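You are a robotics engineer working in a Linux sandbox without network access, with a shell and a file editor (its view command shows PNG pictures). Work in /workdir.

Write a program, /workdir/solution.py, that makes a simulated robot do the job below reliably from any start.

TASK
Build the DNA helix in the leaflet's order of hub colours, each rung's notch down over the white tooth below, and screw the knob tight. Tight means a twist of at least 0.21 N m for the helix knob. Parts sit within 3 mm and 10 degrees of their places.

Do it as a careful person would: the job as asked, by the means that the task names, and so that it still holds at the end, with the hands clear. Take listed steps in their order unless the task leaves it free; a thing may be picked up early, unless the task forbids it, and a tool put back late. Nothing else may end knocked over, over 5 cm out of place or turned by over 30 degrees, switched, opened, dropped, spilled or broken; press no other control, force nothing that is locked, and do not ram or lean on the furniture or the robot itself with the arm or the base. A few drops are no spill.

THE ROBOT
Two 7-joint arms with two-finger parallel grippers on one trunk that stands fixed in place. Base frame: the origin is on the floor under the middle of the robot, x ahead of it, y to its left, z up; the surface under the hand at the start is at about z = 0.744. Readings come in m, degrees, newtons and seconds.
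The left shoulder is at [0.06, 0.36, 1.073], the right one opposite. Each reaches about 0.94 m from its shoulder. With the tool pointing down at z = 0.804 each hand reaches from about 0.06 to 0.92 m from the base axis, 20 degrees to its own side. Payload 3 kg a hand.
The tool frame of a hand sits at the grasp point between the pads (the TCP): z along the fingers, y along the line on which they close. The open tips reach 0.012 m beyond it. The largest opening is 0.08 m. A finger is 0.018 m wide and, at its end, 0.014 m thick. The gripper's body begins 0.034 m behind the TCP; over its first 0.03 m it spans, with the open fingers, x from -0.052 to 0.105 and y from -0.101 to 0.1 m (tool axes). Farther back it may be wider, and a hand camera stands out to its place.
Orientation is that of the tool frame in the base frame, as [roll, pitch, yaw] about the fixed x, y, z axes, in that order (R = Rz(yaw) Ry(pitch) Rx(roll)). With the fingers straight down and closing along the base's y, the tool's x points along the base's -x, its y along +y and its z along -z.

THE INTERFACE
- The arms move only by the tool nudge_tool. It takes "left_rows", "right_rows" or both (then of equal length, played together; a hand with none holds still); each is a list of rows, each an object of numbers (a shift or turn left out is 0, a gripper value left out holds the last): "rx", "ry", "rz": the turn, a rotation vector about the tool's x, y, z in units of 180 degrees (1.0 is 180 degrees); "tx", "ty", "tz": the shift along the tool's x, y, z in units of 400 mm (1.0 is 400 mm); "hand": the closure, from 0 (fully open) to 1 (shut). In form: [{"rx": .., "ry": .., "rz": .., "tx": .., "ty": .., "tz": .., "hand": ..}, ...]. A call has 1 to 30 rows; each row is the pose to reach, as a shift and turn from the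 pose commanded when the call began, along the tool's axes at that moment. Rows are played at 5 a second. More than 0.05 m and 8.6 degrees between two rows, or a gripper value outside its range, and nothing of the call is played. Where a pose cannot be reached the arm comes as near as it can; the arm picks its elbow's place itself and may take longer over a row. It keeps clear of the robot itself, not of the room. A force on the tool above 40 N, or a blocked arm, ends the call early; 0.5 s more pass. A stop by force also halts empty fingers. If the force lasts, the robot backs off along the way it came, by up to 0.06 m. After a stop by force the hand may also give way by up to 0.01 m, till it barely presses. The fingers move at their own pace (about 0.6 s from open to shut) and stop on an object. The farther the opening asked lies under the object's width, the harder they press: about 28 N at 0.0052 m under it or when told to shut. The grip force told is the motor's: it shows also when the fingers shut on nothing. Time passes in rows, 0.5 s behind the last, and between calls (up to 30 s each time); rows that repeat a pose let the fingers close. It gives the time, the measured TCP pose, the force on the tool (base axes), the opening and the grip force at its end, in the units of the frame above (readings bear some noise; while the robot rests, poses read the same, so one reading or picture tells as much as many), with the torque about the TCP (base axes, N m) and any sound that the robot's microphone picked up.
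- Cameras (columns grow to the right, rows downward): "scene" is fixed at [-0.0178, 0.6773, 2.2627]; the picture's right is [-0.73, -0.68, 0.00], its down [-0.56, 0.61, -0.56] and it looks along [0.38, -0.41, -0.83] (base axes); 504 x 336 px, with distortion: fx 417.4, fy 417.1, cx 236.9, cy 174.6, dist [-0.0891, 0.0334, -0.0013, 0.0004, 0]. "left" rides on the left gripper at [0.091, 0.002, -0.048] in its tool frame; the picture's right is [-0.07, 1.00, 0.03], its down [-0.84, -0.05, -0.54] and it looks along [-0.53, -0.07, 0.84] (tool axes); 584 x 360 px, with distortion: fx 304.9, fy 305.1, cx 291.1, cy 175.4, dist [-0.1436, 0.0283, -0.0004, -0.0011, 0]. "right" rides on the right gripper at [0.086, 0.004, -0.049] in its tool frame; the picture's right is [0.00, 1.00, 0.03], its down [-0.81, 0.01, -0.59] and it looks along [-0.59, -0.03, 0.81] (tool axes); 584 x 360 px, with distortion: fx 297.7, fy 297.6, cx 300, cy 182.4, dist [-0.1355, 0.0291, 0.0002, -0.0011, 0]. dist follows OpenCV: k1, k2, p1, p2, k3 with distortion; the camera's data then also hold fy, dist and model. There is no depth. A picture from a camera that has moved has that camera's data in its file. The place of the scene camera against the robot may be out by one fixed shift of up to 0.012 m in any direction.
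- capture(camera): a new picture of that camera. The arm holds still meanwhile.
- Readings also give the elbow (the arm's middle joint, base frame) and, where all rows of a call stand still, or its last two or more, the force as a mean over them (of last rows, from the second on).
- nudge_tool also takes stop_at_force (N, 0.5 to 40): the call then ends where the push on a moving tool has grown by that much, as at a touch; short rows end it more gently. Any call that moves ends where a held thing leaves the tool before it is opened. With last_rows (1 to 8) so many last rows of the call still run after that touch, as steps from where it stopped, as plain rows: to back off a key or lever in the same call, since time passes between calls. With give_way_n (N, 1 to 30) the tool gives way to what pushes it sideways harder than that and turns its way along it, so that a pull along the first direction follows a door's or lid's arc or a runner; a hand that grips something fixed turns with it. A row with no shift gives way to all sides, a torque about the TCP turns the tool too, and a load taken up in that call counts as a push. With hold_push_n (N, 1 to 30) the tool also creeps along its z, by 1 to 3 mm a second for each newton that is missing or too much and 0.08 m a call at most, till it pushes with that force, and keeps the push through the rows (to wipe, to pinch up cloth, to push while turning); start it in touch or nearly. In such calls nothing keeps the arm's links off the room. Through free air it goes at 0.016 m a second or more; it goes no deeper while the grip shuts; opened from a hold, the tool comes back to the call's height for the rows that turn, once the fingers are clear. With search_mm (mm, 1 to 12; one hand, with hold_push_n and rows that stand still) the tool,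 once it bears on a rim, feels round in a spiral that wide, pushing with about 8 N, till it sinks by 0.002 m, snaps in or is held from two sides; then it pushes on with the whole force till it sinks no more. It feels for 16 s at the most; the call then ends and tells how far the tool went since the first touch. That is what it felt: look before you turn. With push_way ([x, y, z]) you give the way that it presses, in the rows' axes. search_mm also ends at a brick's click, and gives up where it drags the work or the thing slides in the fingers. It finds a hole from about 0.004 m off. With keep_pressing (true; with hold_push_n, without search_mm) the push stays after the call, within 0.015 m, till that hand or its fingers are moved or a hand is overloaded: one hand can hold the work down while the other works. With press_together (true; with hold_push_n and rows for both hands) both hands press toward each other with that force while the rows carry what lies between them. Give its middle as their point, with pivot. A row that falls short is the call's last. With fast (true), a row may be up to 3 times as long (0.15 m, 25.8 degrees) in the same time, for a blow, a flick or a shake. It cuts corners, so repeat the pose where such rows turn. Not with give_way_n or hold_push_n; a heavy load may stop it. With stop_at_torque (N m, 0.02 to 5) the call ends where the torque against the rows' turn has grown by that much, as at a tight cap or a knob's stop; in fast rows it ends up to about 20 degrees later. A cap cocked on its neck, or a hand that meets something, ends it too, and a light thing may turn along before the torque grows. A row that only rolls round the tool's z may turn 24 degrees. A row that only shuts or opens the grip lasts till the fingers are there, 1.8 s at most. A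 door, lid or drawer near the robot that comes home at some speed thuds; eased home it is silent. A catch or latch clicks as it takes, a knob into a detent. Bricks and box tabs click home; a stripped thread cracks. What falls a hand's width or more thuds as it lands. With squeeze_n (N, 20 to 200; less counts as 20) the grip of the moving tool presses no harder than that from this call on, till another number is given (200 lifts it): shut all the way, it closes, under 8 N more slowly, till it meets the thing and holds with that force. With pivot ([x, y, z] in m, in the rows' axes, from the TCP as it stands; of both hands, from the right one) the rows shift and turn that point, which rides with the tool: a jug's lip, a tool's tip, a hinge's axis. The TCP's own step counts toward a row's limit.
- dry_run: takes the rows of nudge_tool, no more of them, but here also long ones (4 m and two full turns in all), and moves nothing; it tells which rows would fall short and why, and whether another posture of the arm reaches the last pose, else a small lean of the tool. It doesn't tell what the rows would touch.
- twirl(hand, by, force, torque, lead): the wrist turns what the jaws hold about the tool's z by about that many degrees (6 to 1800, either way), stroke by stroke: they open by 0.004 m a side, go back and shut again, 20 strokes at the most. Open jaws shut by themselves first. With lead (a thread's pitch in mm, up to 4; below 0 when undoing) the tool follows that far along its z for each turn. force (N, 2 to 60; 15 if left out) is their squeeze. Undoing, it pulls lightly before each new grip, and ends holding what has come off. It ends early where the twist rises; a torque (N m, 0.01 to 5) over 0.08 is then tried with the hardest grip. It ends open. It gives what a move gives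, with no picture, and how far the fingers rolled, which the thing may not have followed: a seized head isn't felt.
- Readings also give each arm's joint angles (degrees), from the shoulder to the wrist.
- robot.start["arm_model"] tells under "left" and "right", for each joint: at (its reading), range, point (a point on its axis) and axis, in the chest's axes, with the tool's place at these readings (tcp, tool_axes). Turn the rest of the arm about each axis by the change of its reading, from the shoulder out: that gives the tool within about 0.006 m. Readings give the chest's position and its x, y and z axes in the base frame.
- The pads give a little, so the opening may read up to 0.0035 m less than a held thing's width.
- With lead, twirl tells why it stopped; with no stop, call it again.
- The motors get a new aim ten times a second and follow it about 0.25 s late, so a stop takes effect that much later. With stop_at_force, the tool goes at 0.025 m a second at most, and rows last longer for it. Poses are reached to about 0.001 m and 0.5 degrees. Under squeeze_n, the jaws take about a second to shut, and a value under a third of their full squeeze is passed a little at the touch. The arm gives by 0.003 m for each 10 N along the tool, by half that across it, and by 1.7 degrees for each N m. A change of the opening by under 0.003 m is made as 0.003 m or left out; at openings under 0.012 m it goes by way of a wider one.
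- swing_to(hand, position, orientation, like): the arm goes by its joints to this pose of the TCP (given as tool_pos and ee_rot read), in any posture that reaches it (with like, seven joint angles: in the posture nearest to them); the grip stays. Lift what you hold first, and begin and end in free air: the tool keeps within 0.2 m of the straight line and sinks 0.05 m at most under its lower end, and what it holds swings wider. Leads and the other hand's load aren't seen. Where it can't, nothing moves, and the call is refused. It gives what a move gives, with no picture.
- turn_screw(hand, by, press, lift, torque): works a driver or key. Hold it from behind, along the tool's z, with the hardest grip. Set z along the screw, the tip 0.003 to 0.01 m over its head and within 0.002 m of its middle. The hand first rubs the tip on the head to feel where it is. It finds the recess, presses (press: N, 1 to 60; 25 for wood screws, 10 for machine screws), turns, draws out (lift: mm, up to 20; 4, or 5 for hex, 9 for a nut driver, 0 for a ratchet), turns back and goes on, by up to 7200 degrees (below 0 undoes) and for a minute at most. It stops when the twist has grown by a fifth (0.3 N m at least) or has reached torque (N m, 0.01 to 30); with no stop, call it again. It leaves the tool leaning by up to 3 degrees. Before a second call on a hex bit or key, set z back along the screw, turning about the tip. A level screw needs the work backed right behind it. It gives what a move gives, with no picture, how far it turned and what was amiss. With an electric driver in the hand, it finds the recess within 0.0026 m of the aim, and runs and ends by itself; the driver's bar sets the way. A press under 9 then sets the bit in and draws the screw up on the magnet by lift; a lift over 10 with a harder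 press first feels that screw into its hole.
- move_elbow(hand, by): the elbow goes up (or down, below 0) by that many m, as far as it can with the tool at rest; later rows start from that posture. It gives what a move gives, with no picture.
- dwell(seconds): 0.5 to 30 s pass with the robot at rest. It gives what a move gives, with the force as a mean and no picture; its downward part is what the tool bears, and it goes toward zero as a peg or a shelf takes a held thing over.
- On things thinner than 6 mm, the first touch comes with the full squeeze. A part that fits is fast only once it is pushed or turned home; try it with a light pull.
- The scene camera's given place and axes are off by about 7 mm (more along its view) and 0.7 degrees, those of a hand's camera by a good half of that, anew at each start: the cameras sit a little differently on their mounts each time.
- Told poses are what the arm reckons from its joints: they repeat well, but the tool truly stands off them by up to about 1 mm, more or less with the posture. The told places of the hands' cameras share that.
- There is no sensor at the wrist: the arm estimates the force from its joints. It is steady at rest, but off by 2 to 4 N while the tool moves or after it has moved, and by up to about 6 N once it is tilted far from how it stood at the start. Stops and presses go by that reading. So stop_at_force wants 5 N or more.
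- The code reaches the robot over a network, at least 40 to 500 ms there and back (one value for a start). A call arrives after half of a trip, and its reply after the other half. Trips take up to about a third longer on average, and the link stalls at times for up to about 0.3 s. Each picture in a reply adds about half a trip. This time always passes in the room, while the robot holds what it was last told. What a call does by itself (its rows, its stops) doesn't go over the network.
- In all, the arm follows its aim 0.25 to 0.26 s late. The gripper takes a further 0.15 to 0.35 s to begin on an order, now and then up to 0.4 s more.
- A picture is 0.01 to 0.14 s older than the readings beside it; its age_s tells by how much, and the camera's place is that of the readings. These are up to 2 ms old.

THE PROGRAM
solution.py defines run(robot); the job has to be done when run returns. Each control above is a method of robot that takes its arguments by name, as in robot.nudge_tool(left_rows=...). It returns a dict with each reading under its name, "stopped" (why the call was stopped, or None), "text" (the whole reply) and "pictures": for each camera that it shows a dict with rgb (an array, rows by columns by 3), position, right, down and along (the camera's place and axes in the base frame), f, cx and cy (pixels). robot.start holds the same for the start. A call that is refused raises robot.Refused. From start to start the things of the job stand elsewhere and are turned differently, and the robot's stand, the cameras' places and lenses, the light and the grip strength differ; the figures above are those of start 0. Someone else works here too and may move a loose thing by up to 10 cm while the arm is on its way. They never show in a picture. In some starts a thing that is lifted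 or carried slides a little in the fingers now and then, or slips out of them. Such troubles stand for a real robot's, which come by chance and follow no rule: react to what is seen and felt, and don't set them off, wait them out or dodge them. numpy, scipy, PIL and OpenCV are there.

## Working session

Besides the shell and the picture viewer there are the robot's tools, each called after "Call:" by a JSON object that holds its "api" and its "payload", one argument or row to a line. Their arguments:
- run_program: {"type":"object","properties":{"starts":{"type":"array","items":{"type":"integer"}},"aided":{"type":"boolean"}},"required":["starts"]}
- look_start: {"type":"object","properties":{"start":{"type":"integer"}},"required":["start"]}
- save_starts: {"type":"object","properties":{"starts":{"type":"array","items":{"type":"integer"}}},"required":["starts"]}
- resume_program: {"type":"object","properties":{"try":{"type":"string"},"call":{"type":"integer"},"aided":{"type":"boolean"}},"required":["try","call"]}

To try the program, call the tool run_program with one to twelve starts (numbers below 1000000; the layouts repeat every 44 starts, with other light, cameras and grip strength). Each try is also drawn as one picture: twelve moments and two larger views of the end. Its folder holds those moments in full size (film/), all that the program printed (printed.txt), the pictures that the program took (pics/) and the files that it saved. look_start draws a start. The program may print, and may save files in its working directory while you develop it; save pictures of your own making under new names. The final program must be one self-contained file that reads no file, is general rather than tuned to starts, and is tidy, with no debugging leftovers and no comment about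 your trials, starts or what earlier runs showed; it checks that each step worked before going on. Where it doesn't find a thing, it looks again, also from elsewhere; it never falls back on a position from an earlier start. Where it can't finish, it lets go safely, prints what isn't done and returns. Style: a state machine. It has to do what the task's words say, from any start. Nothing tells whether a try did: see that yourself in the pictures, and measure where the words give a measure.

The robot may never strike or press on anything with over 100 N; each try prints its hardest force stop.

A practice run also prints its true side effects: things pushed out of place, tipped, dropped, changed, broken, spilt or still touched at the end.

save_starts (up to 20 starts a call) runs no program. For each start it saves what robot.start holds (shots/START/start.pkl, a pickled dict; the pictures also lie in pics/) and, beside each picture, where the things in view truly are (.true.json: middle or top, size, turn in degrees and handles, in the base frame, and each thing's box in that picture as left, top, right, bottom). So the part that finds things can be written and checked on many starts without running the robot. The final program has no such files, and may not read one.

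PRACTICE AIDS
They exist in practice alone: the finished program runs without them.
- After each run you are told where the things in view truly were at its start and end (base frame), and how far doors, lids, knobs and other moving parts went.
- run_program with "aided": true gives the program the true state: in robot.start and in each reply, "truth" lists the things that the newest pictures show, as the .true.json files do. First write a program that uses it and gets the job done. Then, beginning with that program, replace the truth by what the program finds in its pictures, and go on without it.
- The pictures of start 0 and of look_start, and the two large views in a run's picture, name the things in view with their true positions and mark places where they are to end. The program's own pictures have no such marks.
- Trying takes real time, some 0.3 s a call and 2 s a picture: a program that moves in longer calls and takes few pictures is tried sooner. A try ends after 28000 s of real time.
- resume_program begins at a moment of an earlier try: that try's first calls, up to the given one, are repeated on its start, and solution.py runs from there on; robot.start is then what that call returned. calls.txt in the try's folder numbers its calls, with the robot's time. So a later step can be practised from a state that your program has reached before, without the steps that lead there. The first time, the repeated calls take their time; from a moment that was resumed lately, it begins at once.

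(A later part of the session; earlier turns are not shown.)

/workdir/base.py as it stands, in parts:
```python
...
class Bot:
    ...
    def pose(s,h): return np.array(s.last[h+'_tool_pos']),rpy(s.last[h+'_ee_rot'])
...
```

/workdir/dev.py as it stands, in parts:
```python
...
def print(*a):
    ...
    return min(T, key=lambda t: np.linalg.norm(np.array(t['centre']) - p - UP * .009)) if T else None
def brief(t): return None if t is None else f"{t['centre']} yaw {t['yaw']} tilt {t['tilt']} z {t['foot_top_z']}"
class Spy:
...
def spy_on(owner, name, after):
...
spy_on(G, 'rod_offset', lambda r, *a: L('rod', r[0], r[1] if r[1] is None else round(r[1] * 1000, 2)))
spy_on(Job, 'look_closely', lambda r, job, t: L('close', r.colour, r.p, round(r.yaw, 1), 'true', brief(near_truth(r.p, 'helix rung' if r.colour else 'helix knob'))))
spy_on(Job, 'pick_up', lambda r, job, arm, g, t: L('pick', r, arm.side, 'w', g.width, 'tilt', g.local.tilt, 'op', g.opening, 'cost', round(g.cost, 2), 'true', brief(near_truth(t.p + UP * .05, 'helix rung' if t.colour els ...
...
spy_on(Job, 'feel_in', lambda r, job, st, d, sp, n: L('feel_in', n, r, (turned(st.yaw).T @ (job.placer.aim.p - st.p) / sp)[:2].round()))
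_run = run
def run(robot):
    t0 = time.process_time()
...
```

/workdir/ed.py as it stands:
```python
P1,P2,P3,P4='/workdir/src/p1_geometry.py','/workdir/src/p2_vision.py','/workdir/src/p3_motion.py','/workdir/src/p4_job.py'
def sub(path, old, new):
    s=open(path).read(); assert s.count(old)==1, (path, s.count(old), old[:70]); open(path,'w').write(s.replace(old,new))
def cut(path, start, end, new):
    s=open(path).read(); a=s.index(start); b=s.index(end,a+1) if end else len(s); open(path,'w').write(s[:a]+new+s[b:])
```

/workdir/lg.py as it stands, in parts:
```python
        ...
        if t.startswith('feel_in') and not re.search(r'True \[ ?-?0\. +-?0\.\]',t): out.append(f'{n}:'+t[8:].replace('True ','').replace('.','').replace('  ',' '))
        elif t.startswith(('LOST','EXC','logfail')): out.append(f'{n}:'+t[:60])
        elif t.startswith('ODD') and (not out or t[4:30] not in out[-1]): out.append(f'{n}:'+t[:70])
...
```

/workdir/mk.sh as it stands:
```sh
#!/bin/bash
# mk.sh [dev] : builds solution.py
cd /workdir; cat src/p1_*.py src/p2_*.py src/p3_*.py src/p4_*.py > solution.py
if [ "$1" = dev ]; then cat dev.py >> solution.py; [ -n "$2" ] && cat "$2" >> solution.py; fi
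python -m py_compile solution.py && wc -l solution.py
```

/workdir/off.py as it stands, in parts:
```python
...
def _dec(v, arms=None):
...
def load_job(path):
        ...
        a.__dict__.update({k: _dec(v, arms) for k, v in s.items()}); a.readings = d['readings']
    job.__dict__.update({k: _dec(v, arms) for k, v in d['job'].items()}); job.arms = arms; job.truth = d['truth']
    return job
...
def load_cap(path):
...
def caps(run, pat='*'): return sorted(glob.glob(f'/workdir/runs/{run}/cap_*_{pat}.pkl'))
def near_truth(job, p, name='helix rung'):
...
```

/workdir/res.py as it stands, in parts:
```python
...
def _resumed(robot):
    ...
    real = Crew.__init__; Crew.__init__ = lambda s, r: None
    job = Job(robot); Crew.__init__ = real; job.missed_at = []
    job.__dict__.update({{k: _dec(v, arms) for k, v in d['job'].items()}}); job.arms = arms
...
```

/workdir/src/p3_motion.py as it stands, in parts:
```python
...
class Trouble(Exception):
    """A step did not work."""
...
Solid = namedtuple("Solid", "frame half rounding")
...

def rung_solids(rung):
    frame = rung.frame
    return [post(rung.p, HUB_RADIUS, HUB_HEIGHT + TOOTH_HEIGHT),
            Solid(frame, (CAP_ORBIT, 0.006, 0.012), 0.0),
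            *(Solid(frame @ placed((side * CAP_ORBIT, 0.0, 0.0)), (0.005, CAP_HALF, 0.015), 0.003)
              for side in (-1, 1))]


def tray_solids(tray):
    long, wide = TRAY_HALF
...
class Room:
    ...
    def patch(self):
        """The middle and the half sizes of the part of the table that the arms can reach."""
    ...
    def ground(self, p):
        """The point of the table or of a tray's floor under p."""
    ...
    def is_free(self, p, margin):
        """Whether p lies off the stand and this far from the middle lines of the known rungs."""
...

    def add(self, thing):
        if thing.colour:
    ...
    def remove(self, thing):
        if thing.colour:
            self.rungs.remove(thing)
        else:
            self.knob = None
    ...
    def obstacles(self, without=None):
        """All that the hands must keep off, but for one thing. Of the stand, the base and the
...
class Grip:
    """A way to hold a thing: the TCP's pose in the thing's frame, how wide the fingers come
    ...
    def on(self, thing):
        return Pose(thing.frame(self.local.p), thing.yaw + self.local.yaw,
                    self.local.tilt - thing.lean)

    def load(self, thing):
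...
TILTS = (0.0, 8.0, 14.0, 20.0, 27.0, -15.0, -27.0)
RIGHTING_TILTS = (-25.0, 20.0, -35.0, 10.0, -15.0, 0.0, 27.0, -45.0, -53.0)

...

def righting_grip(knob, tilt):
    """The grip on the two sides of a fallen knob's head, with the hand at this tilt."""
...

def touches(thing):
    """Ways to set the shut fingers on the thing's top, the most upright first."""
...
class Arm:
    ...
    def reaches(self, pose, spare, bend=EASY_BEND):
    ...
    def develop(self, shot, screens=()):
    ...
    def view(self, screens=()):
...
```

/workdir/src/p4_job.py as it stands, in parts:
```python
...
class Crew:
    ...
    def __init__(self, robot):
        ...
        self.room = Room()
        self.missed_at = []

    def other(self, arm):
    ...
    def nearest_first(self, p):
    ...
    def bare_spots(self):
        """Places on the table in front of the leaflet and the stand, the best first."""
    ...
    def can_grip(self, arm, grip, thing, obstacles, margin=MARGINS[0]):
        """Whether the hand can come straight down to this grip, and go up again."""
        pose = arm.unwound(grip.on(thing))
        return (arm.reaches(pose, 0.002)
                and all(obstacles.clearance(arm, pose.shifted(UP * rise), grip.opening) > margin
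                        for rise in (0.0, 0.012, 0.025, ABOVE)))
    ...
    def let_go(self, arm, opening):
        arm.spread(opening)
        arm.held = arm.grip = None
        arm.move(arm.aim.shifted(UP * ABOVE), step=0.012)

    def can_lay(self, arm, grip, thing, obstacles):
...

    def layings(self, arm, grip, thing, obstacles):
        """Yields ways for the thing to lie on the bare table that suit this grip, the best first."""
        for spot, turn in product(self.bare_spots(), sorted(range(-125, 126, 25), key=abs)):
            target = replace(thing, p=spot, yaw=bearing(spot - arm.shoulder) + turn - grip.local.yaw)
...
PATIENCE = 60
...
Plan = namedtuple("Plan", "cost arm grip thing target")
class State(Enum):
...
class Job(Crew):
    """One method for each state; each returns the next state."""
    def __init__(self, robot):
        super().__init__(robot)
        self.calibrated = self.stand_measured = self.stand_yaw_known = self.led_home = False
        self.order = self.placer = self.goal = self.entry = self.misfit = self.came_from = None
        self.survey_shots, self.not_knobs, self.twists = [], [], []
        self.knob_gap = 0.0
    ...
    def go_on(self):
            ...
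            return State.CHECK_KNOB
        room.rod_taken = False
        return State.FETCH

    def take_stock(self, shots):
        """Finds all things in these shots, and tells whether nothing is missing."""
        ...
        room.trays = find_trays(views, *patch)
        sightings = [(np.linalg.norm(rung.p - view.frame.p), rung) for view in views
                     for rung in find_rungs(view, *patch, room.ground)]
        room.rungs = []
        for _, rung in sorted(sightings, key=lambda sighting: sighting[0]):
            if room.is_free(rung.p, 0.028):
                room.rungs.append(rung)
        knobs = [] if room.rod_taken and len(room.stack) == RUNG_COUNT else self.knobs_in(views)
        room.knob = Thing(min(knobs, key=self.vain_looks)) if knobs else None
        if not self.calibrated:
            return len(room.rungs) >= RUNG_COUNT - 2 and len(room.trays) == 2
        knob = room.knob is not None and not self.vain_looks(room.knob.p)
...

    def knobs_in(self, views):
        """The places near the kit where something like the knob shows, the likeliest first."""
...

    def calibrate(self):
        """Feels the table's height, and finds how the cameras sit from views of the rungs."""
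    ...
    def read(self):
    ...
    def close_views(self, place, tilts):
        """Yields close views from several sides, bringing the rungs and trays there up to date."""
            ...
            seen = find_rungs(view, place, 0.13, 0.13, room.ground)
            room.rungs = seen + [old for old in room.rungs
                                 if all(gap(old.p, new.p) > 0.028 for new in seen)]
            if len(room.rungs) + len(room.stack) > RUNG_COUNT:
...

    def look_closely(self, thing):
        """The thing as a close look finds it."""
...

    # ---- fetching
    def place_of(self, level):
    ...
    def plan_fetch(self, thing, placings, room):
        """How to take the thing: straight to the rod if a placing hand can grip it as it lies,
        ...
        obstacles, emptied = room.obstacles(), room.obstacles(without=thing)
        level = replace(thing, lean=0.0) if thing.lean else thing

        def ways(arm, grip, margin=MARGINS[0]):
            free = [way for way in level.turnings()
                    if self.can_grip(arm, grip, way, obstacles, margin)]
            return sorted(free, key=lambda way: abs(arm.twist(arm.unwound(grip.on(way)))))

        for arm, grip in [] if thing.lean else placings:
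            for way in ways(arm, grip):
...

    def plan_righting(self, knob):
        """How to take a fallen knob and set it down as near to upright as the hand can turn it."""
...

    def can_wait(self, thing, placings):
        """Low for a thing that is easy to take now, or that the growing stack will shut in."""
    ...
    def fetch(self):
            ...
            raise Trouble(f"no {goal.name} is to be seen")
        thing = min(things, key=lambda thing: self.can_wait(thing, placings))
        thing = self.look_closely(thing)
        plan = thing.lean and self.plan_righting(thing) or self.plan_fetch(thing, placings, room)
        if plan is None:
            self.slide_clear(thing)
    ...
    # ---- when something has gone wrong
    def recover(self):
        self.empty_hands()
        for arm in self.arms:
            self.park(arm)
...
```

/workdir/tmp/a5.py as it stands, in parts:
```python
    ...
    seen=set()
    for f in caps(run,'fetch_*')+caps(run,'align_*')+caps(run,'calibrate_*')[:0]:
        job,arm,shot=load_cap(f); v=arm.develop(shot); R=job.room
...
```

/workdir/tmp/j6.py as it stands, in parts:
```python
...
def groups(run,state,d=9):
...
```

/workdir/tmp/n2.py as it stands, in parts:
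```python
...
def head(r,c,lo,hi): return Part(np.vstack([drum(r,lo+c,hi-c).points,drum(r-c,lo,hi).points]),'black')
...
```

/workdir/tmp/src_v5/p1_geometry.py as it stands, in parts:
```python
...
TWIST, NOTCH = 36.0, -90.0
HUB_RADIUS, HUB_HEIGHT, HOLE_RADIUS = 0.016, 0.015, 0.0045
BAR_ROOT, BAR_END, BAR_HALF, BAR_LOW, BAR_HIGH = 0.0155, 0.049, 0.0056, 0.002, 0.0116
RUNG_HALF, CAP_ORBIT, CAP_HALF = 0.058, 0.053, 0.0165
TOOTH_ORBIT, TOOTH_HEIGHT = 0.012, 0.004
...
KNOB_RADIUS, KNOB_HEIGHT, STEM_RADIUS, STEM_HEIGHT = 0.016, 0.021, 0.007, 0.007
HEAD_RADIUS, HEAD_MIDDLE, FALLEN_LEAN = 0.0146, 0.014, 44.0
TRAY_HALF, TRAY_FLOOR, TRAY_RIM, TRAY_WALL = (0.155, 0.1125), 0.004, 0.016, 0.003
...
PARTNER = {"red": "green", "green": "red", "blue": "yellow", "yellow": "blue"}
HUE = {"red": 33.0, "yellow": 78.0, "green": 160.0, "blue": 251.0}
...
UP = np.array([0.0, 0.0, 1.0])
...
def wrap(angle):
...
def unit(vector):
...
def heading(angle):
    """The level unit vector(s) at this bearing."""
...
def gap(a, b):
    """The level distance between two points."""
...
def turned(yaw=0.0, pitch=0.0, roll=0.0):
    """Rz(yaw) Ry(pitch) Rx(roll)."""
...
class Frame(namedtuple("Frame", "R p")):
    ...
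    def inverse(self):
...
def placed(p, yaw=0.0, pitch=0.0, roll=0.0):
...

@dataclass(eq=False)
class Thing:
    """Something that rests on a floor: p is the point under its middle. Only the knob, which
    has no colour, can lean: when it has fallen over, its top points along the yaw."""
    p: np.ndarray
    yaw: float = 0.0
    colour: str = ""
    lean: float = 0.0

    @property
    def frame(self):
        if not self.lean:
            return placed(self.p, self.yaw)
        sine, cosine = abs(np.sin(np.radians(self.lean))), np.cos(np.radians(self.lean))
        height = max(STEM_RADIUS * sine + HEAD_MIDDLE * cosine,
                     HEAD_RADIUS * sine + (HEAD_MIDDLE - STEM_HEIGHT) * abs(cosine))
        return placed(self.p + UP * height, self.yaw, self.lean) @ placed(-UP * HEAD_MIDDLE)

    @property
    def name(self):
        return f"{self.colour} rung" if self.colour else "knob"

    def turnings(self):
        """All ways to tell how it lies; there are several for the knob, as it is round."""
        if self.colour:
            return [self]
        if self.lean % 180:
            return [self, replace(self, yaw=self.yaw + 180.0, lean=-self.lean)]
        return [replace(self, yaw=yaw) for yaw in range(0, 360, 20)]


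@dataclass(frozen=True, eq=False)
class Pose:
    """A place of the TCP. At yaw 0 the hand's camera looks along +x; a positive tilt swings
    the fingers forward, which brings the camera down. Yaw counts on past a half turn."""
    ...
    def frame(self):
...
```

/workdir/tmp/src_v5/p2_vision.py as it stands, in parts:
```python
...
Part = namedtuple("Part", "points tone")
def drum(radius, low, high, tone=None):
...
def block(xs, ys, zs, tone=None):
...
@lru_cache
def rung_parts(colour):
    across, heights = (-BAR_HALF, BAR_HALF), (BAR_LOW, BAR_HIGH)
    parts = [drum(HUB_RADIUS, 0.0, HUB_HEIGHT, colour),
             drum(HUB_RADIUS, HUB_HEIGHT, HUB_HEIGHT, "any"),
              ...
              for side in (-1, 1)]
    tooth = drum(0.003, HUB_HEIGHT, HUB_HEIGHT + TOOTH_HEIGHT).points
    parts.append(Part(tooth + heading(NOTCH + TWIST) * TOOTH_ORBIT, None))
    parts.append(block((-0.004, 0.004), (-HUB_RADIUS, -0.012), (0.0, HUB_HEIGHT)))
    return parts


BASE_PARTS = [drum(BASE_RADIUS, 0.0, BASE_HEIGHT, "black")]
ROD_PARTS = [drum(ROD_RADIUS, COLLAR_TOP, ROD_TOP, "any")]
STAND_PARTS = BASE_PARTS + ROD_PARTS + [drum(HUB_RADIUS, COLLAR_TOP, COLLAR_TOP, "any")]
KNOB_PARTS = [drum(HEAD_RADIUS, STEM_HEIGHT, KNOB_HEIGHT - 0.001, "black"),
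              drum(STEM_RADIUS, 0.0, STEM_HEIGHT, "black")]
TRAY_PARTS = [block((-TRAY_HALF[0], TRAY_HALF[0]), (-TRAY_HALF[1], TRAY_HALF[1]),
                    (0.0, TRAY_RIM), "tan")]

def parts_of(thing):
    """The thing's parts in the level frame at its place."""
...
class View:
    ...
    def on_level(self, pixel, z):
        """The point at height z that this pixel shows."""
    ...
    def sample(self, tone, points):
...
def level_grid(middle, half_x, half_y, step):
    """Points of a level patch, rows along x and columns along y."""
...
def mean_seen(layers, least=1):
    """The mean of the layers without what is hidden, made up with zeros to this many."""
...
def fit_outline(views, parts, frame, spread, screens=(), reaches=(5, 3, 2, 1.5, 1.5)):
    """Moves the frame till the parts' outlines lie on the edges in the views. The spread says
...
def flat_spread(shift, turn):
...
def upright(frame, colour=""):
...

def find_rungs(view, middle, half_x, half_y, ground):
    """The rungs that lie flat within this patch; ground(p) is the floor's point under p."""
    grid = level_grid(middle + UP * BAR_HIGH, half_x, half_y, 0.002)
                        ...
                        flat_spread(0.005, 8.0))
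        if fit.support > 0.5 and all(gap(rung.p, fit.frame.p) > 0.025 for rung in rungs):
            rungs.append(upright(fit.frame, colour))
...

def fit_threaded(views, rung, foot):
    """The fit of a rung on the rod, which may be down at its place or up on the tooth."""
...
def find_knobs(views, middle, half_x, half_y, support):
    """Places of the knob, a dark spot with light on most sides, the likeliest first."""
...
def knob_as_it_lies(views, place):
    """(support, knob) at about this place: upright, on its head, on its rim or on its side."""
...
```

View /workdir/tmp/odd1.png

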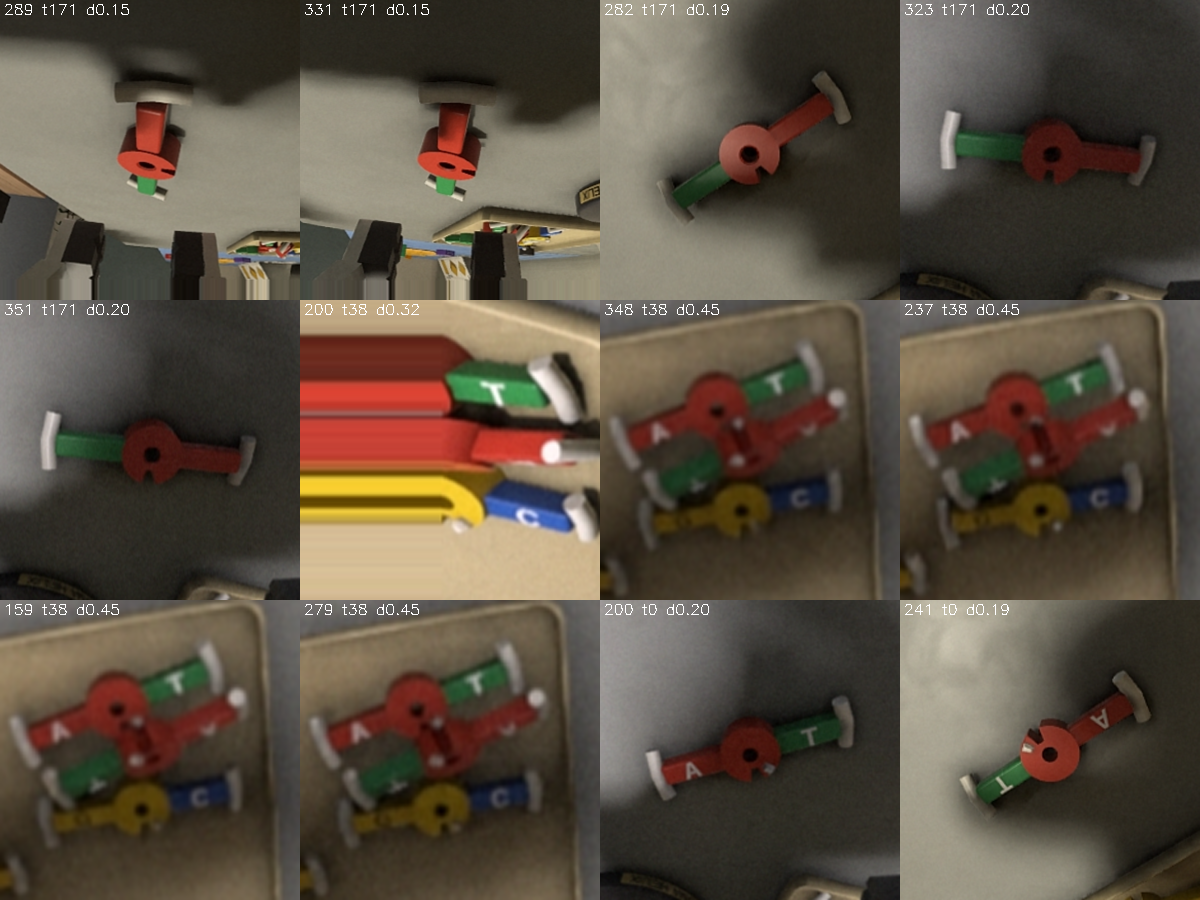

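```bash
cd /workdir && cat > tmp/m2.py <<'EOF'
import re,glob
for f in sorted(glob.glob('/workdir/runs/0*/log.txt')):
    L=open(f).read().split('\n'); st=''; pick=None; seen=-99
    for i,l in enumerate(L):
        m=re.search(r'STATE (\w+)',l)
        if m: st=m[1]
        if ('LOST' in l or 'STOP' in l and 'held thing' in l) and i-seen>8:
            seen=i; n=[x for x in L[:i+1] if ' nudge ' in x][-1]
            m=re.match(r'\[(\d+) (\d+)s\] +nudge (\w) (\d+) \{.*?\} (\[.*?\]) (\[.*?\])',n)
            print(f[14:26],st,m[1],m[3],m[4],m[5],m[6].split(',')[1],re.findall(r'row \d+',n))
EOF
python tmp/m2.py
```

```text
024_start27/ fetch 340 r 6 [0.4803, -0.1482, 0.8148]  26.8 ['row 6']
024_start27/ align 563 r 17 [0.5572, -0.181, 0.8818]  27.0 ['row 6']
024_start6/l fetch 423 r 26 [0.7003, -0.3386, 0.8135]  -0.1 ['row 5']
024_start6/l fetch 907 r 30 [0.5592, -0.064, 0.8106]  8.2 ['row 27']
025_start13/ fetch 139 l 6 [0.7293, 0.2897, 0.8002]  26.8 ['row 6']
025_start19/ fetch 696 r 6 [0.8088, -0.1891, 0.7902]  -0.2 ['row 5']
025_start32/ fetch 140 l 16 [0.6132, 0.0564, 0.8029]  0.0 ['row 9']
025_start37/ fetch 217 l 1 [0.3697, 0.0471, 0.7717]  26.6 []
025_start37/ fetch 543 l 1 [0.3693, 0.0516, 0.7733]  26.7 []
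025_start46/ fetch 449 l 6 [0.491, -0.0915, 0.8059]  27.0 ['row 6']
025_start46/ fetch 676 r 30 [0.4381, -0.1465, 0.8119]  0.1 ['row 24']
025_start68/ fetch 242 r 6 [0.543, -0.0389, 0.8054]  26.8 ['row 6']
025_start69/ fetch 363 l 6 [0.748, 0.3388, 0.8046]  -0.1 ['row 4']
025_start69/ fetch 495 l 6 [0.8006, 0.1516, 0.8067]  0.1 ['row 5']
030_start112 recover 174 l 10 [0.7838, -0.0333, 0.7996]  26.8 ['row 10']
030_start12/ recover 139 r 17 [0.6763, -0.2047, 0.8041]  0.3 ['row 8']
030_start12/ recover 256 l 10 [0.4932, 0.1212, 0.7897]  26.9 ['row 10']
030_start18/ recover 289 l 10 [0.4572, -0.0992, 0.7943]  27.4 ['row 9']
030_start8/l recover 382 l 8 [0.4645, -0.0295, 0.8031]  26.9 ['row 7']
```

```bash
cd /workdir && cat > tmp/v2.py <<'EOF'
exec(open('/workdir/off.py').read())
def lettering(view, frame, colour):
    out=[]
    for side,tone in ((-1,colour),(1,PARTNER[colour])):
        face=level_grid(np.array([side*0.033,0.0005,BAR_HIGH]),0.0115,0.003,0.001)
        t=view.sample(tone,frame(face)); d=view.sample('dark',frame(face))
        res=[]
        for x in (t,d,t+d if tone!='yellow' else -d):
            x=x.mean(axis=1); res.append(min(x[:5].max(),x[-5:].max())-x[6:-6].min())
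        out.append((tone,*res))
    return out
rows=[]
for run in sorted(glob.glob('/workdir/runs/025*'))+['/workdir/runs/030_start12']:
    fs=caps(os.path.basename(run),'fetch*')
    for f in fs[::1 if '030' in run else 4]:
        job,arm,shot=load_cap(f)
        if 'look_closely' not in job.who: continue
        v=arm.develop(shot); c=v.on_level(v.centre,job.room.table)
        rs=find_rungs(v,job.room.ground(c),.06,.06,job.room.ground)
        if not rs: continue
        r=min(rs,key=lambda r:gap(r.p,c)); t=near_truth(job,r.p)
        sup=fit_outline([v],parts_of(r),r.frame,flat_spread(.002,2)).support
        for o in lettering(v,r.frame,r.colour): rows.append((t['tilt'],sup,*o))
for tilt in (0,171):
    for c in HUE:
        A=np.array([(r[1],)+r[3:] for r in rows if r[0]==tilt and r[2]==c])
        if len(A): print(tilt,c,len(A),*[np.nanpercentile(A[:,k],[0,5,50,100]).round(2) for k in range(4)])
EOF
python tmp/v2.py
```

```text
0 red 55 [0.54 0.58 0.7  0.81] [0.95 1.04 1.34 1.68] [0.94 1.24 1.48 1.8 ] [1.89 2.41 2.84 3.22]
0 yellow 55 [0.58 0.63 0.72 0.84] [0.02 0.15 0.26 0.48] [-0.63 -0.22 -0.    0.13] [0.67 0.72 1.08 1.64]
0 green 55 [0.54 0.58 0.7  0.81] [0.53 0.57 0.72 1.  ] [1.05 1.49 1.85 2.15] [1.77 2.09 2.6  3.07]
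0 blue 55 [0.58 0.63 0.72 0.84] [0.68 0.77 0.93 1.08] [0.76 0.95 1.45 1.73] [1.6  1.84 2.37 2.77]
171 red 3 [0.58 0.58 0.6  0.65] [-0.03 -0.02  0.05  0.12] [-0.09 -0.07  0.05  0.08] [-0.12 -0.1   0.09  0.2 ]
171 green 3 [0.58 0.58 0.6  0.65] [-0.07 -0.06  0.01  0.02] [-0.2  -0.19 -0.12 -0.06] [-0.27 -0.26 -0.11 -0.04]
```

```bash
cd /workdir && cp -r src tmp/src_v6 && cat > tmp/e.py <<'EOF'
import sys; sys.path.insert(0,'/workdir')
from ed import *
cut(P1,'@dataclass(eq=False)\nclass Thing:','    @property\n    def name','''@dataclass(eq=False)
class Thing:
    """Something at rest: p is the point under its middle, as low as it reaches. A fallen thing
    may lean about its y and roll about its x."""
    p: np.ndarray
    yaw: float = 0.0
    colour: str = ""
    lean: float = 0.0
    roll: float = 0.0

    @property
    def frame(self):
        if not self.lean and not self.roll:
            return placed(self.p, self.yaw)
        return (placed(self.middle, self.yaw, self.lean, self.roll)
                @ placed(-UP * (HUB_HEIGHT / 2 if self.colour else HEAD_MIDDLE)))

    @property
    def middle(self):
        """The middle of a rung's hub, or of the knob's head."""
        *level, cosine = turned(0.0, self.lean, self.roll)[:, 2]
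        sine = np.hypot(*level)
        if self.colour:
            return self.p + UP * (HUB_RADIUS * sine + HUB_HEIGHT / 2 * abs(cosine))
        return self.p + UP * max(STEM_RADIUS * sine + HEAD_MIDDLE * cosine,
                                 HEAD_RADIUS * sine + (HEAD_MIDDLE - STEM_HEIGHT) * abs(cosine))

    def around(self, middle):
        return replace(self, p=self.p + middle - self.middle)

    def levelled(self):
        return replace(self, lean=0.0, roll=0.0).around(self.middle)

''')
sub(P2,'''def find_rungs(view, middle, half_x, half_y, ground):
    """The rungs that lie flat within this patch; ground(p) is the floor's point under p."""''',
'''def find_rungs(view, middle, half_x, half_y, ground, support=0.5):
    """The rungs within this patch, taken to lie flat; ground(p) is the floor's point under p."""''')
sub(P2,'if fit.support > 0.5 and all(gap(rung.p, fit.frame.p) > 0.025','if fit.support > support and all(gap(rung.p, fit.frame.p) > 0.025')
sub(P2,'def fit_threaded(','''def lettering(views, rung):
    """Above zero if the views show white letters on the side taken for the rung's top, and
    none on the other side."""
    frame, evidence = rung.frame, 0.0
    for view in views:
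        facing = unit(view.frame.p - frame.p) @ frame.R[:, 2]
        marks = []
        for side, tone in ((-1, rung.colour), (1, PARTNER[rung.colour])):
            middle = np.array([side * 0.033, 0.0005, BAR_HIGH if facing > 0 else BAR_LOW])
            face = frame(level_grid(middle, 0.0115, 0.003, 0.001))
            paint = np.mean(view.sample(tone, face) + view.sample("dark", face), axis=1)
            if tone != "yellow" and np.isfinite(paint).all():
                marks.append(min(paint[:5].max(), paint[-5:].max()) - paint[6:-6].min())
        evidence += facing * abs(facing) * (max(marks, default=0.7) - 0.7)
    return evidence


def rung_as_it_lies(views, hint):
    """(support, rung) at about the hint's place, however it leans or has rolled."""
    middles = np.array([level_grid(hint.middle + UP * rise, 0.018, 0.018, 0.003)
                        for rise in np.arange(0.0, 0.025, 0.004)]).reshape(-1, 1, 3)
    spine, best = np.linspace(0.017, 0.047, 8)[:, None], (-1.0,)
    for yaw, lean in product(hint.yaw + np.arange(-12, 13, 4), np.arange(-25, 26, 5)):
        along = turned(yaw, lean)[:, 0]
        score = mean_seen([np.minimum(view.sample(tone, middles + along * stretch), 0.9).T
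                           for view in views
                           for tone, stretch in ((hint.colour, -spine), (hint.colour, spine - 0.032),
                                                 (PARTNER[hint.colour], spine))]).mean(axis=0)
        best = max(best, (score.max(), yaw, lean, np.argmax(score)))
    _, yaw, lean, index = best
    solids = [Part(part.points - UP * HUB_HEIGHT / 2, part.tone)
              for part in rung_parts(hint.colour)[:5]]
    fit = max((fit_outline(views, solids, placed(middles[index, 0], yaw, lean, roll),
                           (0.003, 0.003, 0.003, 15.0, 4.0, 4.0)) for roll in range(-60, 91, 30)),
              key=lambda fit: fit.support)
    yaw, lean, roll = Rotation.from_matrix(fit.frame.R).as_euler("ZYX", degrees=True)
    rung = Thing(hint.p, yaw, hint.colour, lean, roll).around(fit.frame.p)
    return fit.support, replace(rung, roll=wrap(roll + 180.0 * (lettering(views, rung) < 0)))


def fit_threaded(''')
cut(P2,'''    parts = [drum(HUB_RADIUS, 0.0, HUB_HEIGHT, colour),''','BASE_PARTS =','''    tooth = drum(0.003, HUB_HEIGHT, HUB_HEIGHT + TOOTH_HEIGHT).points
    return [drum(HUB_RADIUS, 0.0, HUB_HEIGHT, colour),
            block((-BAR_END, -BAR_ROOT), across, heights, colour),
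            block((BAR_ROOT, BAR_END), across, heights, PARTNER[colour]),
            *(block((side * BAR_END, side * RUNG_HALF), (-CAP_HALF, CAP_HALF), (0.001, 0.014))
              for side in (-1, 1)),
            drum(HUB_RADIUS, HUB_HEIGHT, HUB_HEIGHT, "any"),
            drum(HOLE_RADIUS, HUB_HEIGHT, HUB_HEIGHT, "dark"),
            Part(tooth + heading(NOTCH + TWIST) * TOOTH_ORBIT, None),
            block((-0.004, 0.004), (-HUB_RADIUS, -0.012), (0.0, HUB_HEIGHT))]


''')
sub(P2,'''def rung_parts(colour):
''','''def rung_parts(colour):
    """The hub, the two bars and the two caps, and then what shows only from above."""
''')
cut(P3,'def rung_solids(','def tray_solids','''def rung_solids(rung):
    frame, top = rung.frame, HUB_HEIGHT + TOOTH_HEIGHT
    shapes = [(0.0, (HUB_RADIUS, HUB_RADIUS, top / 2), HUB_RADIUS), (0.0, (CAP_ORBIT, 0.006, 0.006), 0.0),
              *((side * CAP_ORBIT, (0.005, CAP_HALF, HUB_HEIGHT / 2), 0.003) for side in (-1, 1))]
    return [Solid(frame @ placed((x, 0.0, half[2])), half, rounding) for x, half, rounding in shapes]


''')
sub(P3,'''            self.rungs.remove(thing)
''','''            self.rungs.remove(min(self.rungs, key=lambda rung: gap(rung.p, thing.p)))
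''')
sub(P3,'''        return Pose(thing.frame(self.local.p), thing.yaw + self.local.yaw,
                    self.local.tilt - thing.lean)
''','''        """The hand's pose. Its fingers always close along a level line."""
        tilt = self.local.tilt + heading(self.local.yaw) @ (-thing.lean, thing.roll, 0.0)
        return Pose(thing.frame(self.local.p), thing.yaw + self.local.yaw, tilt)
''')
cut(P3,'def righting_grip(','def touches(','''def righting_grips(thing, tilt):
    """Yields grips, with the hand at this tilt, that close along the axis about which the thing
    has fallen over: on the two sides of the knob's head, or on an upper end of a rung's cap."""
    frame = thing.frame
    if not thing.colour:
        spot = thing.p + UP * (0.0165 if thing.lean == 180 else 0.021)
        yield Grip(Pose(frame.inverse()(spot), 0.0, tilt + thing.lean), 0.045, 0.031)
        return
    ends = sorted(product((-1, 1), repeat=2), key=lambda end: -np.prod(end) * frame.R[2, 2])
    for (side, end), way in product(ends, (-1, 1)):
        along = Pose(thing.p, thing.yaw + 90.0 * way, tilt).frame.R[:, 2]
        _, outward, across = along @ frame.R
        if outward * end < 0.1:
            tips = frame((side * (CAP_ORBIT - 0.001), end * (0.0075 + 0.009 * abs(across)),
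                          HUB_HEIGHT / 2 + side * end * 0.003 + 0.006 * across))
            tips[2] = max(tips[2], thing.p[2] + 0.0013 + 0.009 * np.hypot(*along[:2]))
            local = Pose(frame.inverse()(tips - along * 0.012), 90.0 * way, tilt - thing.roll * way)
            yield Grip(local, 0.024, 0.008)


''')
sub(P3,'RIGHTING_TILTS = (-25.0, 20.0, -35.0, 10.0, -15.0, 0.0, 27.0, -45.0, -53.0)','RIGHTING_TILTS = (-25.0, 20.0, -35.0, 10.0, -15.0, 0.0, 27.0, -45.0, -53.0, 36.0, -62.0)')
sub(P4,'''        return (arm.reaches(pose, 0.002)
''','''        tips = pose.p[2] - np.abs(pose.frame.R[2]) @ (0.009, 0.0, 0.012)
        return (tips > self.room.table and arm.reaches(pose, 0.002)
''')
cut(P4,'    def look_closely(','    # ---- fetching','''    def look_at_rung(self, sought):
        """The rung as a close look finds it. One view will do if it plainly lies flat, face up."""
        room = self.room

        def listed():
            return min(room.rungs, key=lambda rung: gap(rung.p, sought.p) + (rung.colour != sought.colour))

        for view in islice(self.close_views(sought.p, (-8.0, 5.0, 18.0)), 0 if self.wary else 1):
            rung = listed()
            if (rung is not sought and not sought.roll and gap(rung.p, sought.p) < 0.01
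                    and lettering([view], rung) > 0):
                return rung
        views = list(self.close_views(sought.p, (12.0, 22.0, 0.0)))
        support, rung = rung_as_it_lies(views, listed()) if views else (0.0, None)
        if support < 0.45:
            raise Trouble(f"the {sought.name} is not where it was")
        if abs(rung.roll) < 7 and abs(rung.lean) < 3 and rung.p[2] < room.ground(rung.p)[2] + 0.002:
            rung = Thing(room.ground(rung.p), rung.yaw, rung.colour)
        room.remove(listed())
        room.add(rung)
        return rung

    def look_at_knob(self, sought):
        """The knob as a close look finds it."""
        room = self.room
        views = list(islice(self.close_views(sought.p, (22.0, 12.0, 0.0)), 3))
        for place in views and find_knobs(views, sought.p, 0.04, 0.04, 0.0):
            support, knob = knob_as_it_lies(views, room.ground(place))
            if support > 0.5 and room.is_free(knob.p, 0.02):
                room.knob = knob
                return knob
        self.not_knobs.append(sought.p)
        raise Trouble("the knob is not where it was")

''')
sub(P4,'''        level = replace(thing, lean=0.0) if thing.lean else thing
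''','''        level = thing.levelled()
''')
sub(P4,'''            free = [way for way in level.turnings()
''','''            free = [way for way in (level if thing.fallen else thing).turnings()
''')
sub(P4,'for arm, grip in [] if thing.lean else placings:','for arm, grip in [] if thing.lean or thing.roll else placings:')
sub(P1,'''    def around(self, middle):''','''    @property
    def fallen(self):
        """The angle by which it has fallen over; 0 if it would come to rest upright."""
        angle = self.roll if self.colour else self.lean
        return angle if abs(angle) > 25.0 else 0.0

    def around(self, middle):''')
sub(P1,'''    def levelled(self):
        return replace(self, lean=0.0, roll=0.0).around(self.middle)
''','''    def tipped(self, angle):
        """The same thing if it had fallen over by this angle."""
        return replace(self, lean=0.0, roll=angle) if self.colour else replace(self, lean=angle)
''')
sub(P4,'level = thing.levelled()','level = thing.tipped(0.0).around(thing.middle) if thing.colour else thing.tipped(0.0)')
cut(P4,'    def plan_righting(','    def can_wait(','''    def plan_righting(self, thing):
        """How to take a fallen thing and set it down as near to upright as the hand can turn it."""
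        emptied = self.room.obstacles(without=thing)
        holds = [(arm, grip, way) for tilt, arm, way
                 in product(RIGHTING_TILTS, self.nearest_first(thing.p), thing.turnings())
                 for grip in righting_grips(way, tilt) if self.can_grip(arm, grip, way, emptied)]
        for angle, (arm, grip, way) in product(np.arange(0.0, abs(thing.fallen) + 10, 10.0), holds):
            tipped = way.tipped(np.copysign(angle, way.fallen))
            if min(RIGHTING_TILTS) <= grip.on(tipped).tilt <= max(RIGHTING_TILTS):
                for target in self.layings(arm, grip, tipped, emptied, spots=6):
                    return Plan(0.0, arm, grip, way, target)
        return None

''')
sub(P4,'def layings(self, arm, grip, thing, obstacles):','def layings(self, arm, grip, thing, obstacles, spots=None):')
sub(P4,'product(self.bare_spots(), sorted','product(self.bare_spots()[:spots], sorted')
sub(P4,'''        thing = min(things, key=lambda thing: self.can_wait(thing, placings))
        thing = self.look_closely(thing)
        plan = thing.lean and self.plan_righting(thing) or self.plan_fetch(thing, placings, room)
''','''        if self.lost_at is None:
            thing = min(things, key=lambda thing: self.can_wait(thing, placings))
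        else:
            thing, self.lost_at = min(things, key=lambda thing: gap(thing.p, self.lost_at)), None
        thing = self.look_at_rung(thing) if thing.colour else self.look_at_knob(thing)
        plan = thing.fallen and self.plan_righting(thing) or self.plan_fetch(thing, placings, room)
''')
sub(P4,'''        self.missed_at = []
''','''        self.missed_at, self.lost_at = [], None
''')
sub(P4,'''                arm.held = arm.grip = None
            self.rise(arm)''','''                arm.held = arm.grip = None
                self.lost_at = arm.aim.p
            self.rise(arm)''')
sub(P4,'''        self.calibrated = self.stand_measured = self.stand_yaw_known = self.led_home = False
''','''        self.calibrated = self.stand_measured = self.stand_yaw_known = False
        self.led_home = self.wary = False
''')
sub(P4,'''        room.rod_taken = False
        self.patience = PATIENCE''','''        room.rod_taken = self.wary = False
        self.patience = PATIENCE''')
sub(P4,'''    def recover(self):
''','''    def recover(self):
        self.wary = True
''')
cut(P4,'        sightings = [(np.linalg.norm(rung.p - view.frame.p), rung) for view in views','        knobs = [] if room.rod_taken','''        room.rungs = []
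        for support in (0.5, 0.2)[:1 + self.wary]:
            sightings = [(np.linalg.norm(rung.p - view.frame.p), rung) for view in views
                         for rung in find_rungs(view, *patch, room.ground, support)]
            for _, rung in sorted(sightings, key=lambda sighting: sighting[0]):
                if gap(rung.p, room.stand.p) > 0.03 and not any(map(rung.is_like, room.rungs)):
                    room.rungs.append(rung)
''')
sub(P4,'''            room.rungs = seen + [old for old in room.rungs
                                 if all(gap(old.p, new.p) > 0.028 for new in seen)]''','''            room.rungs = seen + [old for old in room.rungs if not any(map(old.is_like, seen))]''')
sub(P1,'''    def turnings(self):''','''    def is_like(self, other):
        """Whether both are sightings of the same thing. A fallen rung may lie across another."""
        alike = self.colour == other.colour and abs(wrap(self.yaw - other.yaw)) < 25.0
        return gap(self.p, other.p) < (0.022 if alike else 0.008)

    def turnings(self):''')
sub(P2,'''        if fit.support > support and all(gap(rung.p, fit.frame.p) > 0.025 for rung in rungs):
            rungs.append(upright(fit.frame, colour))''','''        rung = upright(fit.frame, colour)
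        if fit.support > support and not any(map(rung.is_like, rungs)):
            rungs.append(rung)''')
EOF
python tmp/e.py; ./mk.sh; sed -i "s/job.missed_at = \[\]/job.missed_at = []; job.lost_at = None/" res.py
python - <<'EOF'
s=open('/workdir/dev.py').read()
s=s.replace("spy_on(Job, 'look_closely', lambda r, job, t: L('close', r.colour, r.p, round(r.yaw, 1),","for _n in ('look_at_rung', 'look_at_knob'): spy_on(Job, _n, lambda r, job, t: L('close', r.colour, r.p, round(r.yaw, 1), round(r.lean), round(r.roll),")
s=s.replace("_run = run\n","""spy_on(G, 'rung_as_it_lies', lambda r, v, h: L('lies', len(v), round(r[0], 2), r[1].middle, round(r[1].yaw), round(r[1].lean, 1), round(r[1].roll, 1), 'letters', round(lettering(v, r[1]), 2)))
spy_on(Job, 'plan_righting', lambda r, j, k: L('righting', r and (r.arm.side, round(r.grip.on(r.thing).tilt), round(r.grip.on(r.target).tilt), round(r.target.lean + r.target.roll), r.grip.local.p)))
spy_on(Job, 'untangle', lambda r, j, a: L('UNTANGLE', a.side))
_run = run
""")
open('/workdir/dev.py','w').write(s)
s=open('/workdir/off.py').read()
s=s.replace("    job.__dict__.update({k: _dec(v, arms) for k, v in d['job'].items()}); job.arms = arms; job.truth","    job.wary = False; job.lost_at = None; job.missed_at = []\n    job.__dict__.update({k: _dec(v, arms) for k, v in d['job'].items()}); job.arms = arms; job.truth")
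open('/workdir/off.py','w').write(s)
s=open('/workdir/lg.py').read()
s=s.replace("('LOST','EXC','logfail')","('LOST','EXC','logfail','UNTANGLE','righting')")
open('/workdir/lg.py','w').write(s)
EOF
cat > tmp/v3.py <<'EOF'
# replays surveys with the new de-duplication, wary on
exec(open('/workdir/off.py').read())
runs=sorted(glob.glob('/workdir/runs/02[45]*')+glob.glob('/workdir/runs/030*'))[int(sys.argv[1])::2]; n=0
for run in runs:
    fs=caps(os.path.basename(run),'survey*'); groups=[]; last=-99
    for f in fs:
        k=int(os.path.basename(f)[4:8])
        if k-last>8: groups.append([])
        groups[-1].append(f); last=k
    for g in groups[:1]+groups[3:6]:
        if len(g)<4: continue
        job=load_cap(g[3])[0]; job.wary=True
        shots=[(job.arms['right' in os.path.basename(f)],load_cap(f)[2]) for f in g[:4]]
        job.take_stock(shots); R=job.room; n+=1
        if len(R.rungs)+len(R.stack)!=10:
            print(run[-11:],job.n,job.calibrated,len(R.rungs),len(R.stack),R.rod_taken,[(r.colour,r.p[:2].round(3).tolist(),round(r.yaw),near_truth(job,r.p)['yaw'],round(gap(r.p,near_truth(job,r.p)['centre']),3)) for r in R.rungs if gap(r.p,near_truth(job,r.p)['centre'])>.012 or abs(wrap(r.yaw-near_truth(job,r.p)['yaw']))>10][:3])
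print(n)
EOF
(python tmp/v3.py 0 > tmp/f0.txt 2>&1 & python tmp/v3.py 1 > tmp/f1.txt 2>&1; wait); cat tmp/f0.txt tmp/f1.txt | cut -c1-250 | head -40
```

```text
2241 solution.py
024_start27 361 True 8 3 False [('blue', [0.745, 0.583], 64, -66.0, 0.498)]
024_start27 794 True 2 9 False [('blue', [0.742, 0.583], 67, -48.0, 0.75)]
030_start12 14 False 16 0 False [('yellow', [0.626, 0.534], -37, 133.0, 0.284), ('yellow', [0.667, 0.526], -172, 133.0, 0.266), ('yellow', [0.662, 0.549], 140, 133.0, 0.289)]
030_start12 159 True 14 0 False [('yellow', [0.671, 0.539], -172, 133.0, 0.277), ('yellow', [0.588, 0.523], 20, 78.0, 0.278), ('yellow', [0.66, 0.565], 143, 133.0, 0.305)]
030_start12 197 True 14 0 False [('yellow', [0.673, 0.539], -170, 78.0, 0.297), ('yellow', [0.588, 0.527], 21, 78.0, 0.281), ('yellow', [0.662, 0.564], 143, 78.0, 0.32)]
030_start12 237 True 16 0 False [('yellow', [0.621, 0.532], -3, 78.0, 0.285), ('yellow', [0.67, 0.54], -171, 78.0, 0.297), ('yellow', [0.588, 0.521], 22, 78.0, 0.276)]
030_start15 14 False 11 0 False [('yellow', [0.585, -0.111], -100, -99.0, 0.012), ('red', [0.653, -0.285], -115, -116.0, 0.017)]
030_start15 242 True 9 0 False [('red', [0.45, -0.09], -50, -99.0, 0.133)]
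47
025_start13 15 False 16 0 False [('blue', [0.732, 0.125], 72, 71.0, 0.012), ('green', [0.789, 0.124], -113, -115.0, 0.014), ('red', [0.659, 0.097], 82, 82.0, 0.02)]
025_start13 160 True 11 0 False [('blue', [0.653, 0.578], 106, -82.0, 0.328)]
025_start42 14 False 12 0 False [('yellow', [0.783, 0.552], 145, 91.0, 0.234), ('yellow', [0.698, 0.577], -4, -95.0, 0.255)]
025_start42 266 True 9 2 False [('yellow', [0.704, 0.583], 13, 91.0, 0.264)]
030_start63 14 False 13 0 False [('blue', [0.654, 0.38], 102, 102.0, 0.02), ('red', [0.709, 0.403], -91, -90.0, 0.02), ('green', [0.694, -0.133], -71, -72.0, 0.016)]
40
```

```bash
cd /workdir && cat > tmp/e.py <<'EOF'
import sys; sys.path.insert(0,'/workdir')
from ed import *
cut(P4,'        room.rungs = []\n        for support in','        knobs = [] if room.rod_taken','''        room.rungs = []
        for rung in self.rungs_in(views, 0.5):
            if room.is_free(rung.p, 0.028):
                room.rungs.append(rung)
        if self.order:
            self.add_fallen_rungs(views)
''')
cut(P4,'    def knobs_in(','    def calibrate(','''    def rungs_in(self, views, support):
        """The sightings of rungs in these views, the closest first."""
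        sightings = [(np.linalg.norm(rung.p - view.frame.p), rung) for view in views
                     for rung in find_rungs(view, *self.room.patch(), self.room.ground, support)]
        return [rung for _, rung in sorted(sightings, key=lambda sighting: sighting[0])]

    def add_fallen_rungs(self, views):
        """A rung that is still missing may lie askew or on another one, and so fit badly."""
        room = self.room
        missing = Counter(self.order[len(room.stack) + room.rod_taken:])
        missing.subtract(rung.colour for rung in room.rungs)
        for support in (0.45, 0.3, 0.15):
            for rung in self.rungs_in(views, support) if +missing else []:
                if (missing[rung.colour] > 0 and room.near_kit(rung.p) and not self.vain_looks(rung.p)
                        and not any(map(rung.is_like, room.rungs))):
                    room.rungs.append(rung)
                    missing[rung.colour] -= 1

    def knobs_in(self, views):
        """The places near the kit where something like the knob shows, the likeliest first."""
        room = self.room
        middle, *halves = room.patch()
        return [room.ground(p) for p in find_knobs(views, middle + UP * TRAY_FLOOR / 2, *halves, 0.4)
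                if room.is_free(p, 0.025) and room.near_kit(p)]

    def vain_looks(self, place):
        """How often a close look has found nothing there."""
        return sum(gap(place, spot) < 0.02 for spot in self.looked_in_vain)

''')
sub(P3,'''    def add(self, thing):''','''    def near_kit(self, p):
        return gap(p, self.stand.p) < 0.36 or any(gap(p, tray.p) < 0.28 for tray in self.trays)

    def add(self, thing):''')
sub(P4,'self.survey_shots, self.not_knobs, self.twists','self.survey_shots, self.looked_in_vain, self.twists')
sub(P4,'self.not_knobs.append(sought.p)','self.looked_in_vain.append(sought.p)')
sub(P4,'''        if support < 0.45:
            raise''','''        if support < 0.45:
            self.looked_in_vain.append(sought.p)
            raise''')
sub(P1,'(0.022 if alike else 0.008)','(0.028 if alike else 0.01)')
EOF
python tmp/e.py; ./mk.sh; (python tmp/v3.py 0 > tmp/f0.txt 2>&1 & python tmp/v3.py 1 > tmp/f1.txt 2>&1; wait); cat tmp/f0.txt tmp/f1.txt | cut -c1-250 | head -20
cat > tmp/v4.py <<'EOF'
# 6-DoF fit on flat rungs in calibration views
exec(open('/workdir/off.py').read())
for run in ['025_start13','025_start42','030_start12']:
    ref=load_job(sorted(glob.glob(f'/workdir/runs/{run}/st_*_fetch.pkl'))[0])
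    for side in (0,1):
        arm=ref.arms[side]; views=[arm.develop(load_cap(f)[2]) for f in caps(run,'calibrate_'+arm.side)]
        views=[views[i] for i in (1,3,4,6) if i<len(views)]
        for r in sorted(ref.room.rungs,key=lambda r:gap(r.p,arm.shoulder))[:3]:
            t0=time.time(); s,g=rung_as_it_lies(views,replace(r,p=r.p+(.008,-.006,0),yaw=r.yaw+5)); t=near_truth(ref,r.p)
            print(run[-4:],r.colour[0],round(s,2),((g.p-[*t['centre'][:2],t['foot_top_z'][0]])*1000).round(1),round(wrap(g.yaw-t['yaw']),1),round(g.lean,1),round(g.roll,1),round(lettering(views,g),1),round(time.time()-t0,1))
EOF
python tmp/v4.py
```

```text
2261 solution.py
Traceback (most recent call last):
  File "/workdir/tmp/v3.py", line 14, in <module>
    job.take_stock(shots); R=job.room; n+=1
    ~~~~~~~~~~~~~~^^^^^^^
  File "/workdir/src/p4_job.py", line 392, in take_stock
    room.knob = Thing(min(knobs, key=self.vain_looks)) if knobs else None
                      ~~~^^^^^^^^^^^^^^^^^^^^^^^^^^^^
  File "/workdir/src/p4_job.py", line 426, in vain_looks
    return sum(gap(place, spot) < 0.02 for spot in self.looked_in_vain)
                                                   ^^^^^^^^^^^^^^^^^^^
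AttributeError: 'Job' object has no attribute 'looked_in_vain'
Traceback (most recent call last):
  File "/workdir/tmp/v3.py", line 14, in <module>
    job.take_stock(shots); R=job.room; n+=1
    ~~~~~~~~~~~~~~^^^^^^^
  File "/workdir/src/p4_job.py", line 392, in take_stock
    room.knob = Thing(min(knobs, key=self.vain_looks)) if knobs else None
                      ~~~^^^^^^^^^^^^^^^^^^^^^^^^^^^^
  File "/workdir/src/p4_job.py", line 426, in vain_looks
    return sum(gap(place, spot) < 0.02 for spot in self.looked_in_vain)
rt13 y 0.74 [ 0.6  0.2 -1. ] -0.3 -1.0 3.6 4.0 0.6
rt13 r 0.69 [ 0.1  0.8 -0.3] 0.2 -0.4 -3.3 4.3 0.6
rt13 r 0.81 [0.6 0.1 0. ] 1.3 1.1 -0.6 3.5 0.6
rt13 g 0.57 [-0.7 -0.8 -1.1] 1.0 -1.3 6.9 2.9 0.6
rt13 y 0.65 [-0.9 -0.5 -0.1] -0.3 0.4 2.0 3.5 0.6
rt13 y 0.76 [-0.2 -0.4  0.1] -0.4 0.2 0.3 1.7 0.6
rt42 r 0.6 [ 0.4  1.  -1.2] 0.7 0.7 -2.3 5.1 0.6
rt42 g 0.68 [-0.8  0.5 -1. ] -0.3 0.2 7.5 2.5 0.5
rt42 y 0.56 [ 0.   0.3 -1.6] 0.8 -1.8 4.1 2.1 0.6
rt42 b 0.64 [-0.8 -0.5 -0.7] -1.2 -0.9 -8.2 4.3 0.7
rt42 y 0.73 [-0.4  0.8  0. ] 0.7 0.8 2.4 3.1 0.6
rt42 g 0.68 [-1.  -0.4 -0.8] -0.4 -0.4 -6.8 4.0 0.6
rt12 g 0.56 [0.8 0.9 0.3] 0.2 -0.6 -4.9 5.7 0.6
rt12 y 0.7 [1.1 1.7 0.5] -1.5 -0.8 2.2 1.6 0.6
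rt12 r 0.7 [0.9 0.8 0.1] 0.3 0.3 -1.9 3.3 0.6
rt12 r 0.74 [0.1 0.3 0.1] 0.1 -0.3 3.4 4.8 0.6
rt12 g 0.68 [-0.2 -0.4 -0.6] 1.3 -0.7 6.4 2.9 0.6
rt12 y 0.73 [-0.5 -0.6  0. ] -1.4 0.7 4.9 2.7 0.6
```

```bash
cd /workdir && cat > tmp/e.py <<'EOF'
import sys; sys.path.insert(0,'/workdir')
from ed import *
sub(P4,'''        if abs(rung.roll) < 7 and abs(rung.lean) < 3 and rung.p[2] < room.ground(rung.p)[2] + 0.002:
            rung = Thing(room.ground(rung.p), rung.yaw, rung.colour)
''','''        flat = Thing(room.ground(rung.p), rung.yaw, rung.colour)
        if abs(rung.roll) < 15.0 and abs(rung.lean) < 3.0 and rung.middle[2] < flat.middle[2] + 0.002:
            rung = flat
''')
EOF
python tmp/e.py; sed -i 's/job.missed_at = \[\]$/job.missed_at = []; job.looked_in_vain = []/' off.py
(python tmp/v3.py 0 > tmp/f0.txt 2>&1 & python tmp/v3.py 1 > tmp/f1.txt 2>&1; wait); cat tmp/f0.txt tmp/f1.txt | cut -c1-250 | head -20
cat > tmp/x4.py <<'EOF'
def _go(job):
    job.order = ('red', 'red', 'green', 'yellow', 'yellow', 'blue', 'green', 'blue', 'red', 'yellow')
    job.wary = True; job.lost_at = np.array([0.46, 0.08, 0.8]); job.patience = 30
    real = Job.check_rung
    def check(self):
        r = real(self)
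        if len(self.room.stack) == 1: self.wary = True; self.lost_at = np.array([0.74, -0.24, 0.8]); self.patience = 30
        return State.DONE if len(self.room.stack) == 2 else r
    Job.check_rung = check
    job.run(State.FETCH)
EOF
python res.py 030_start12 279 fetch tmp/x4.py
```

```text
030_start15 242 True 9 0 False [('red', [0.45, -0.09], -50, -99.0, 0.133)]
47
40
2410 solution.py
030_start12 279
```

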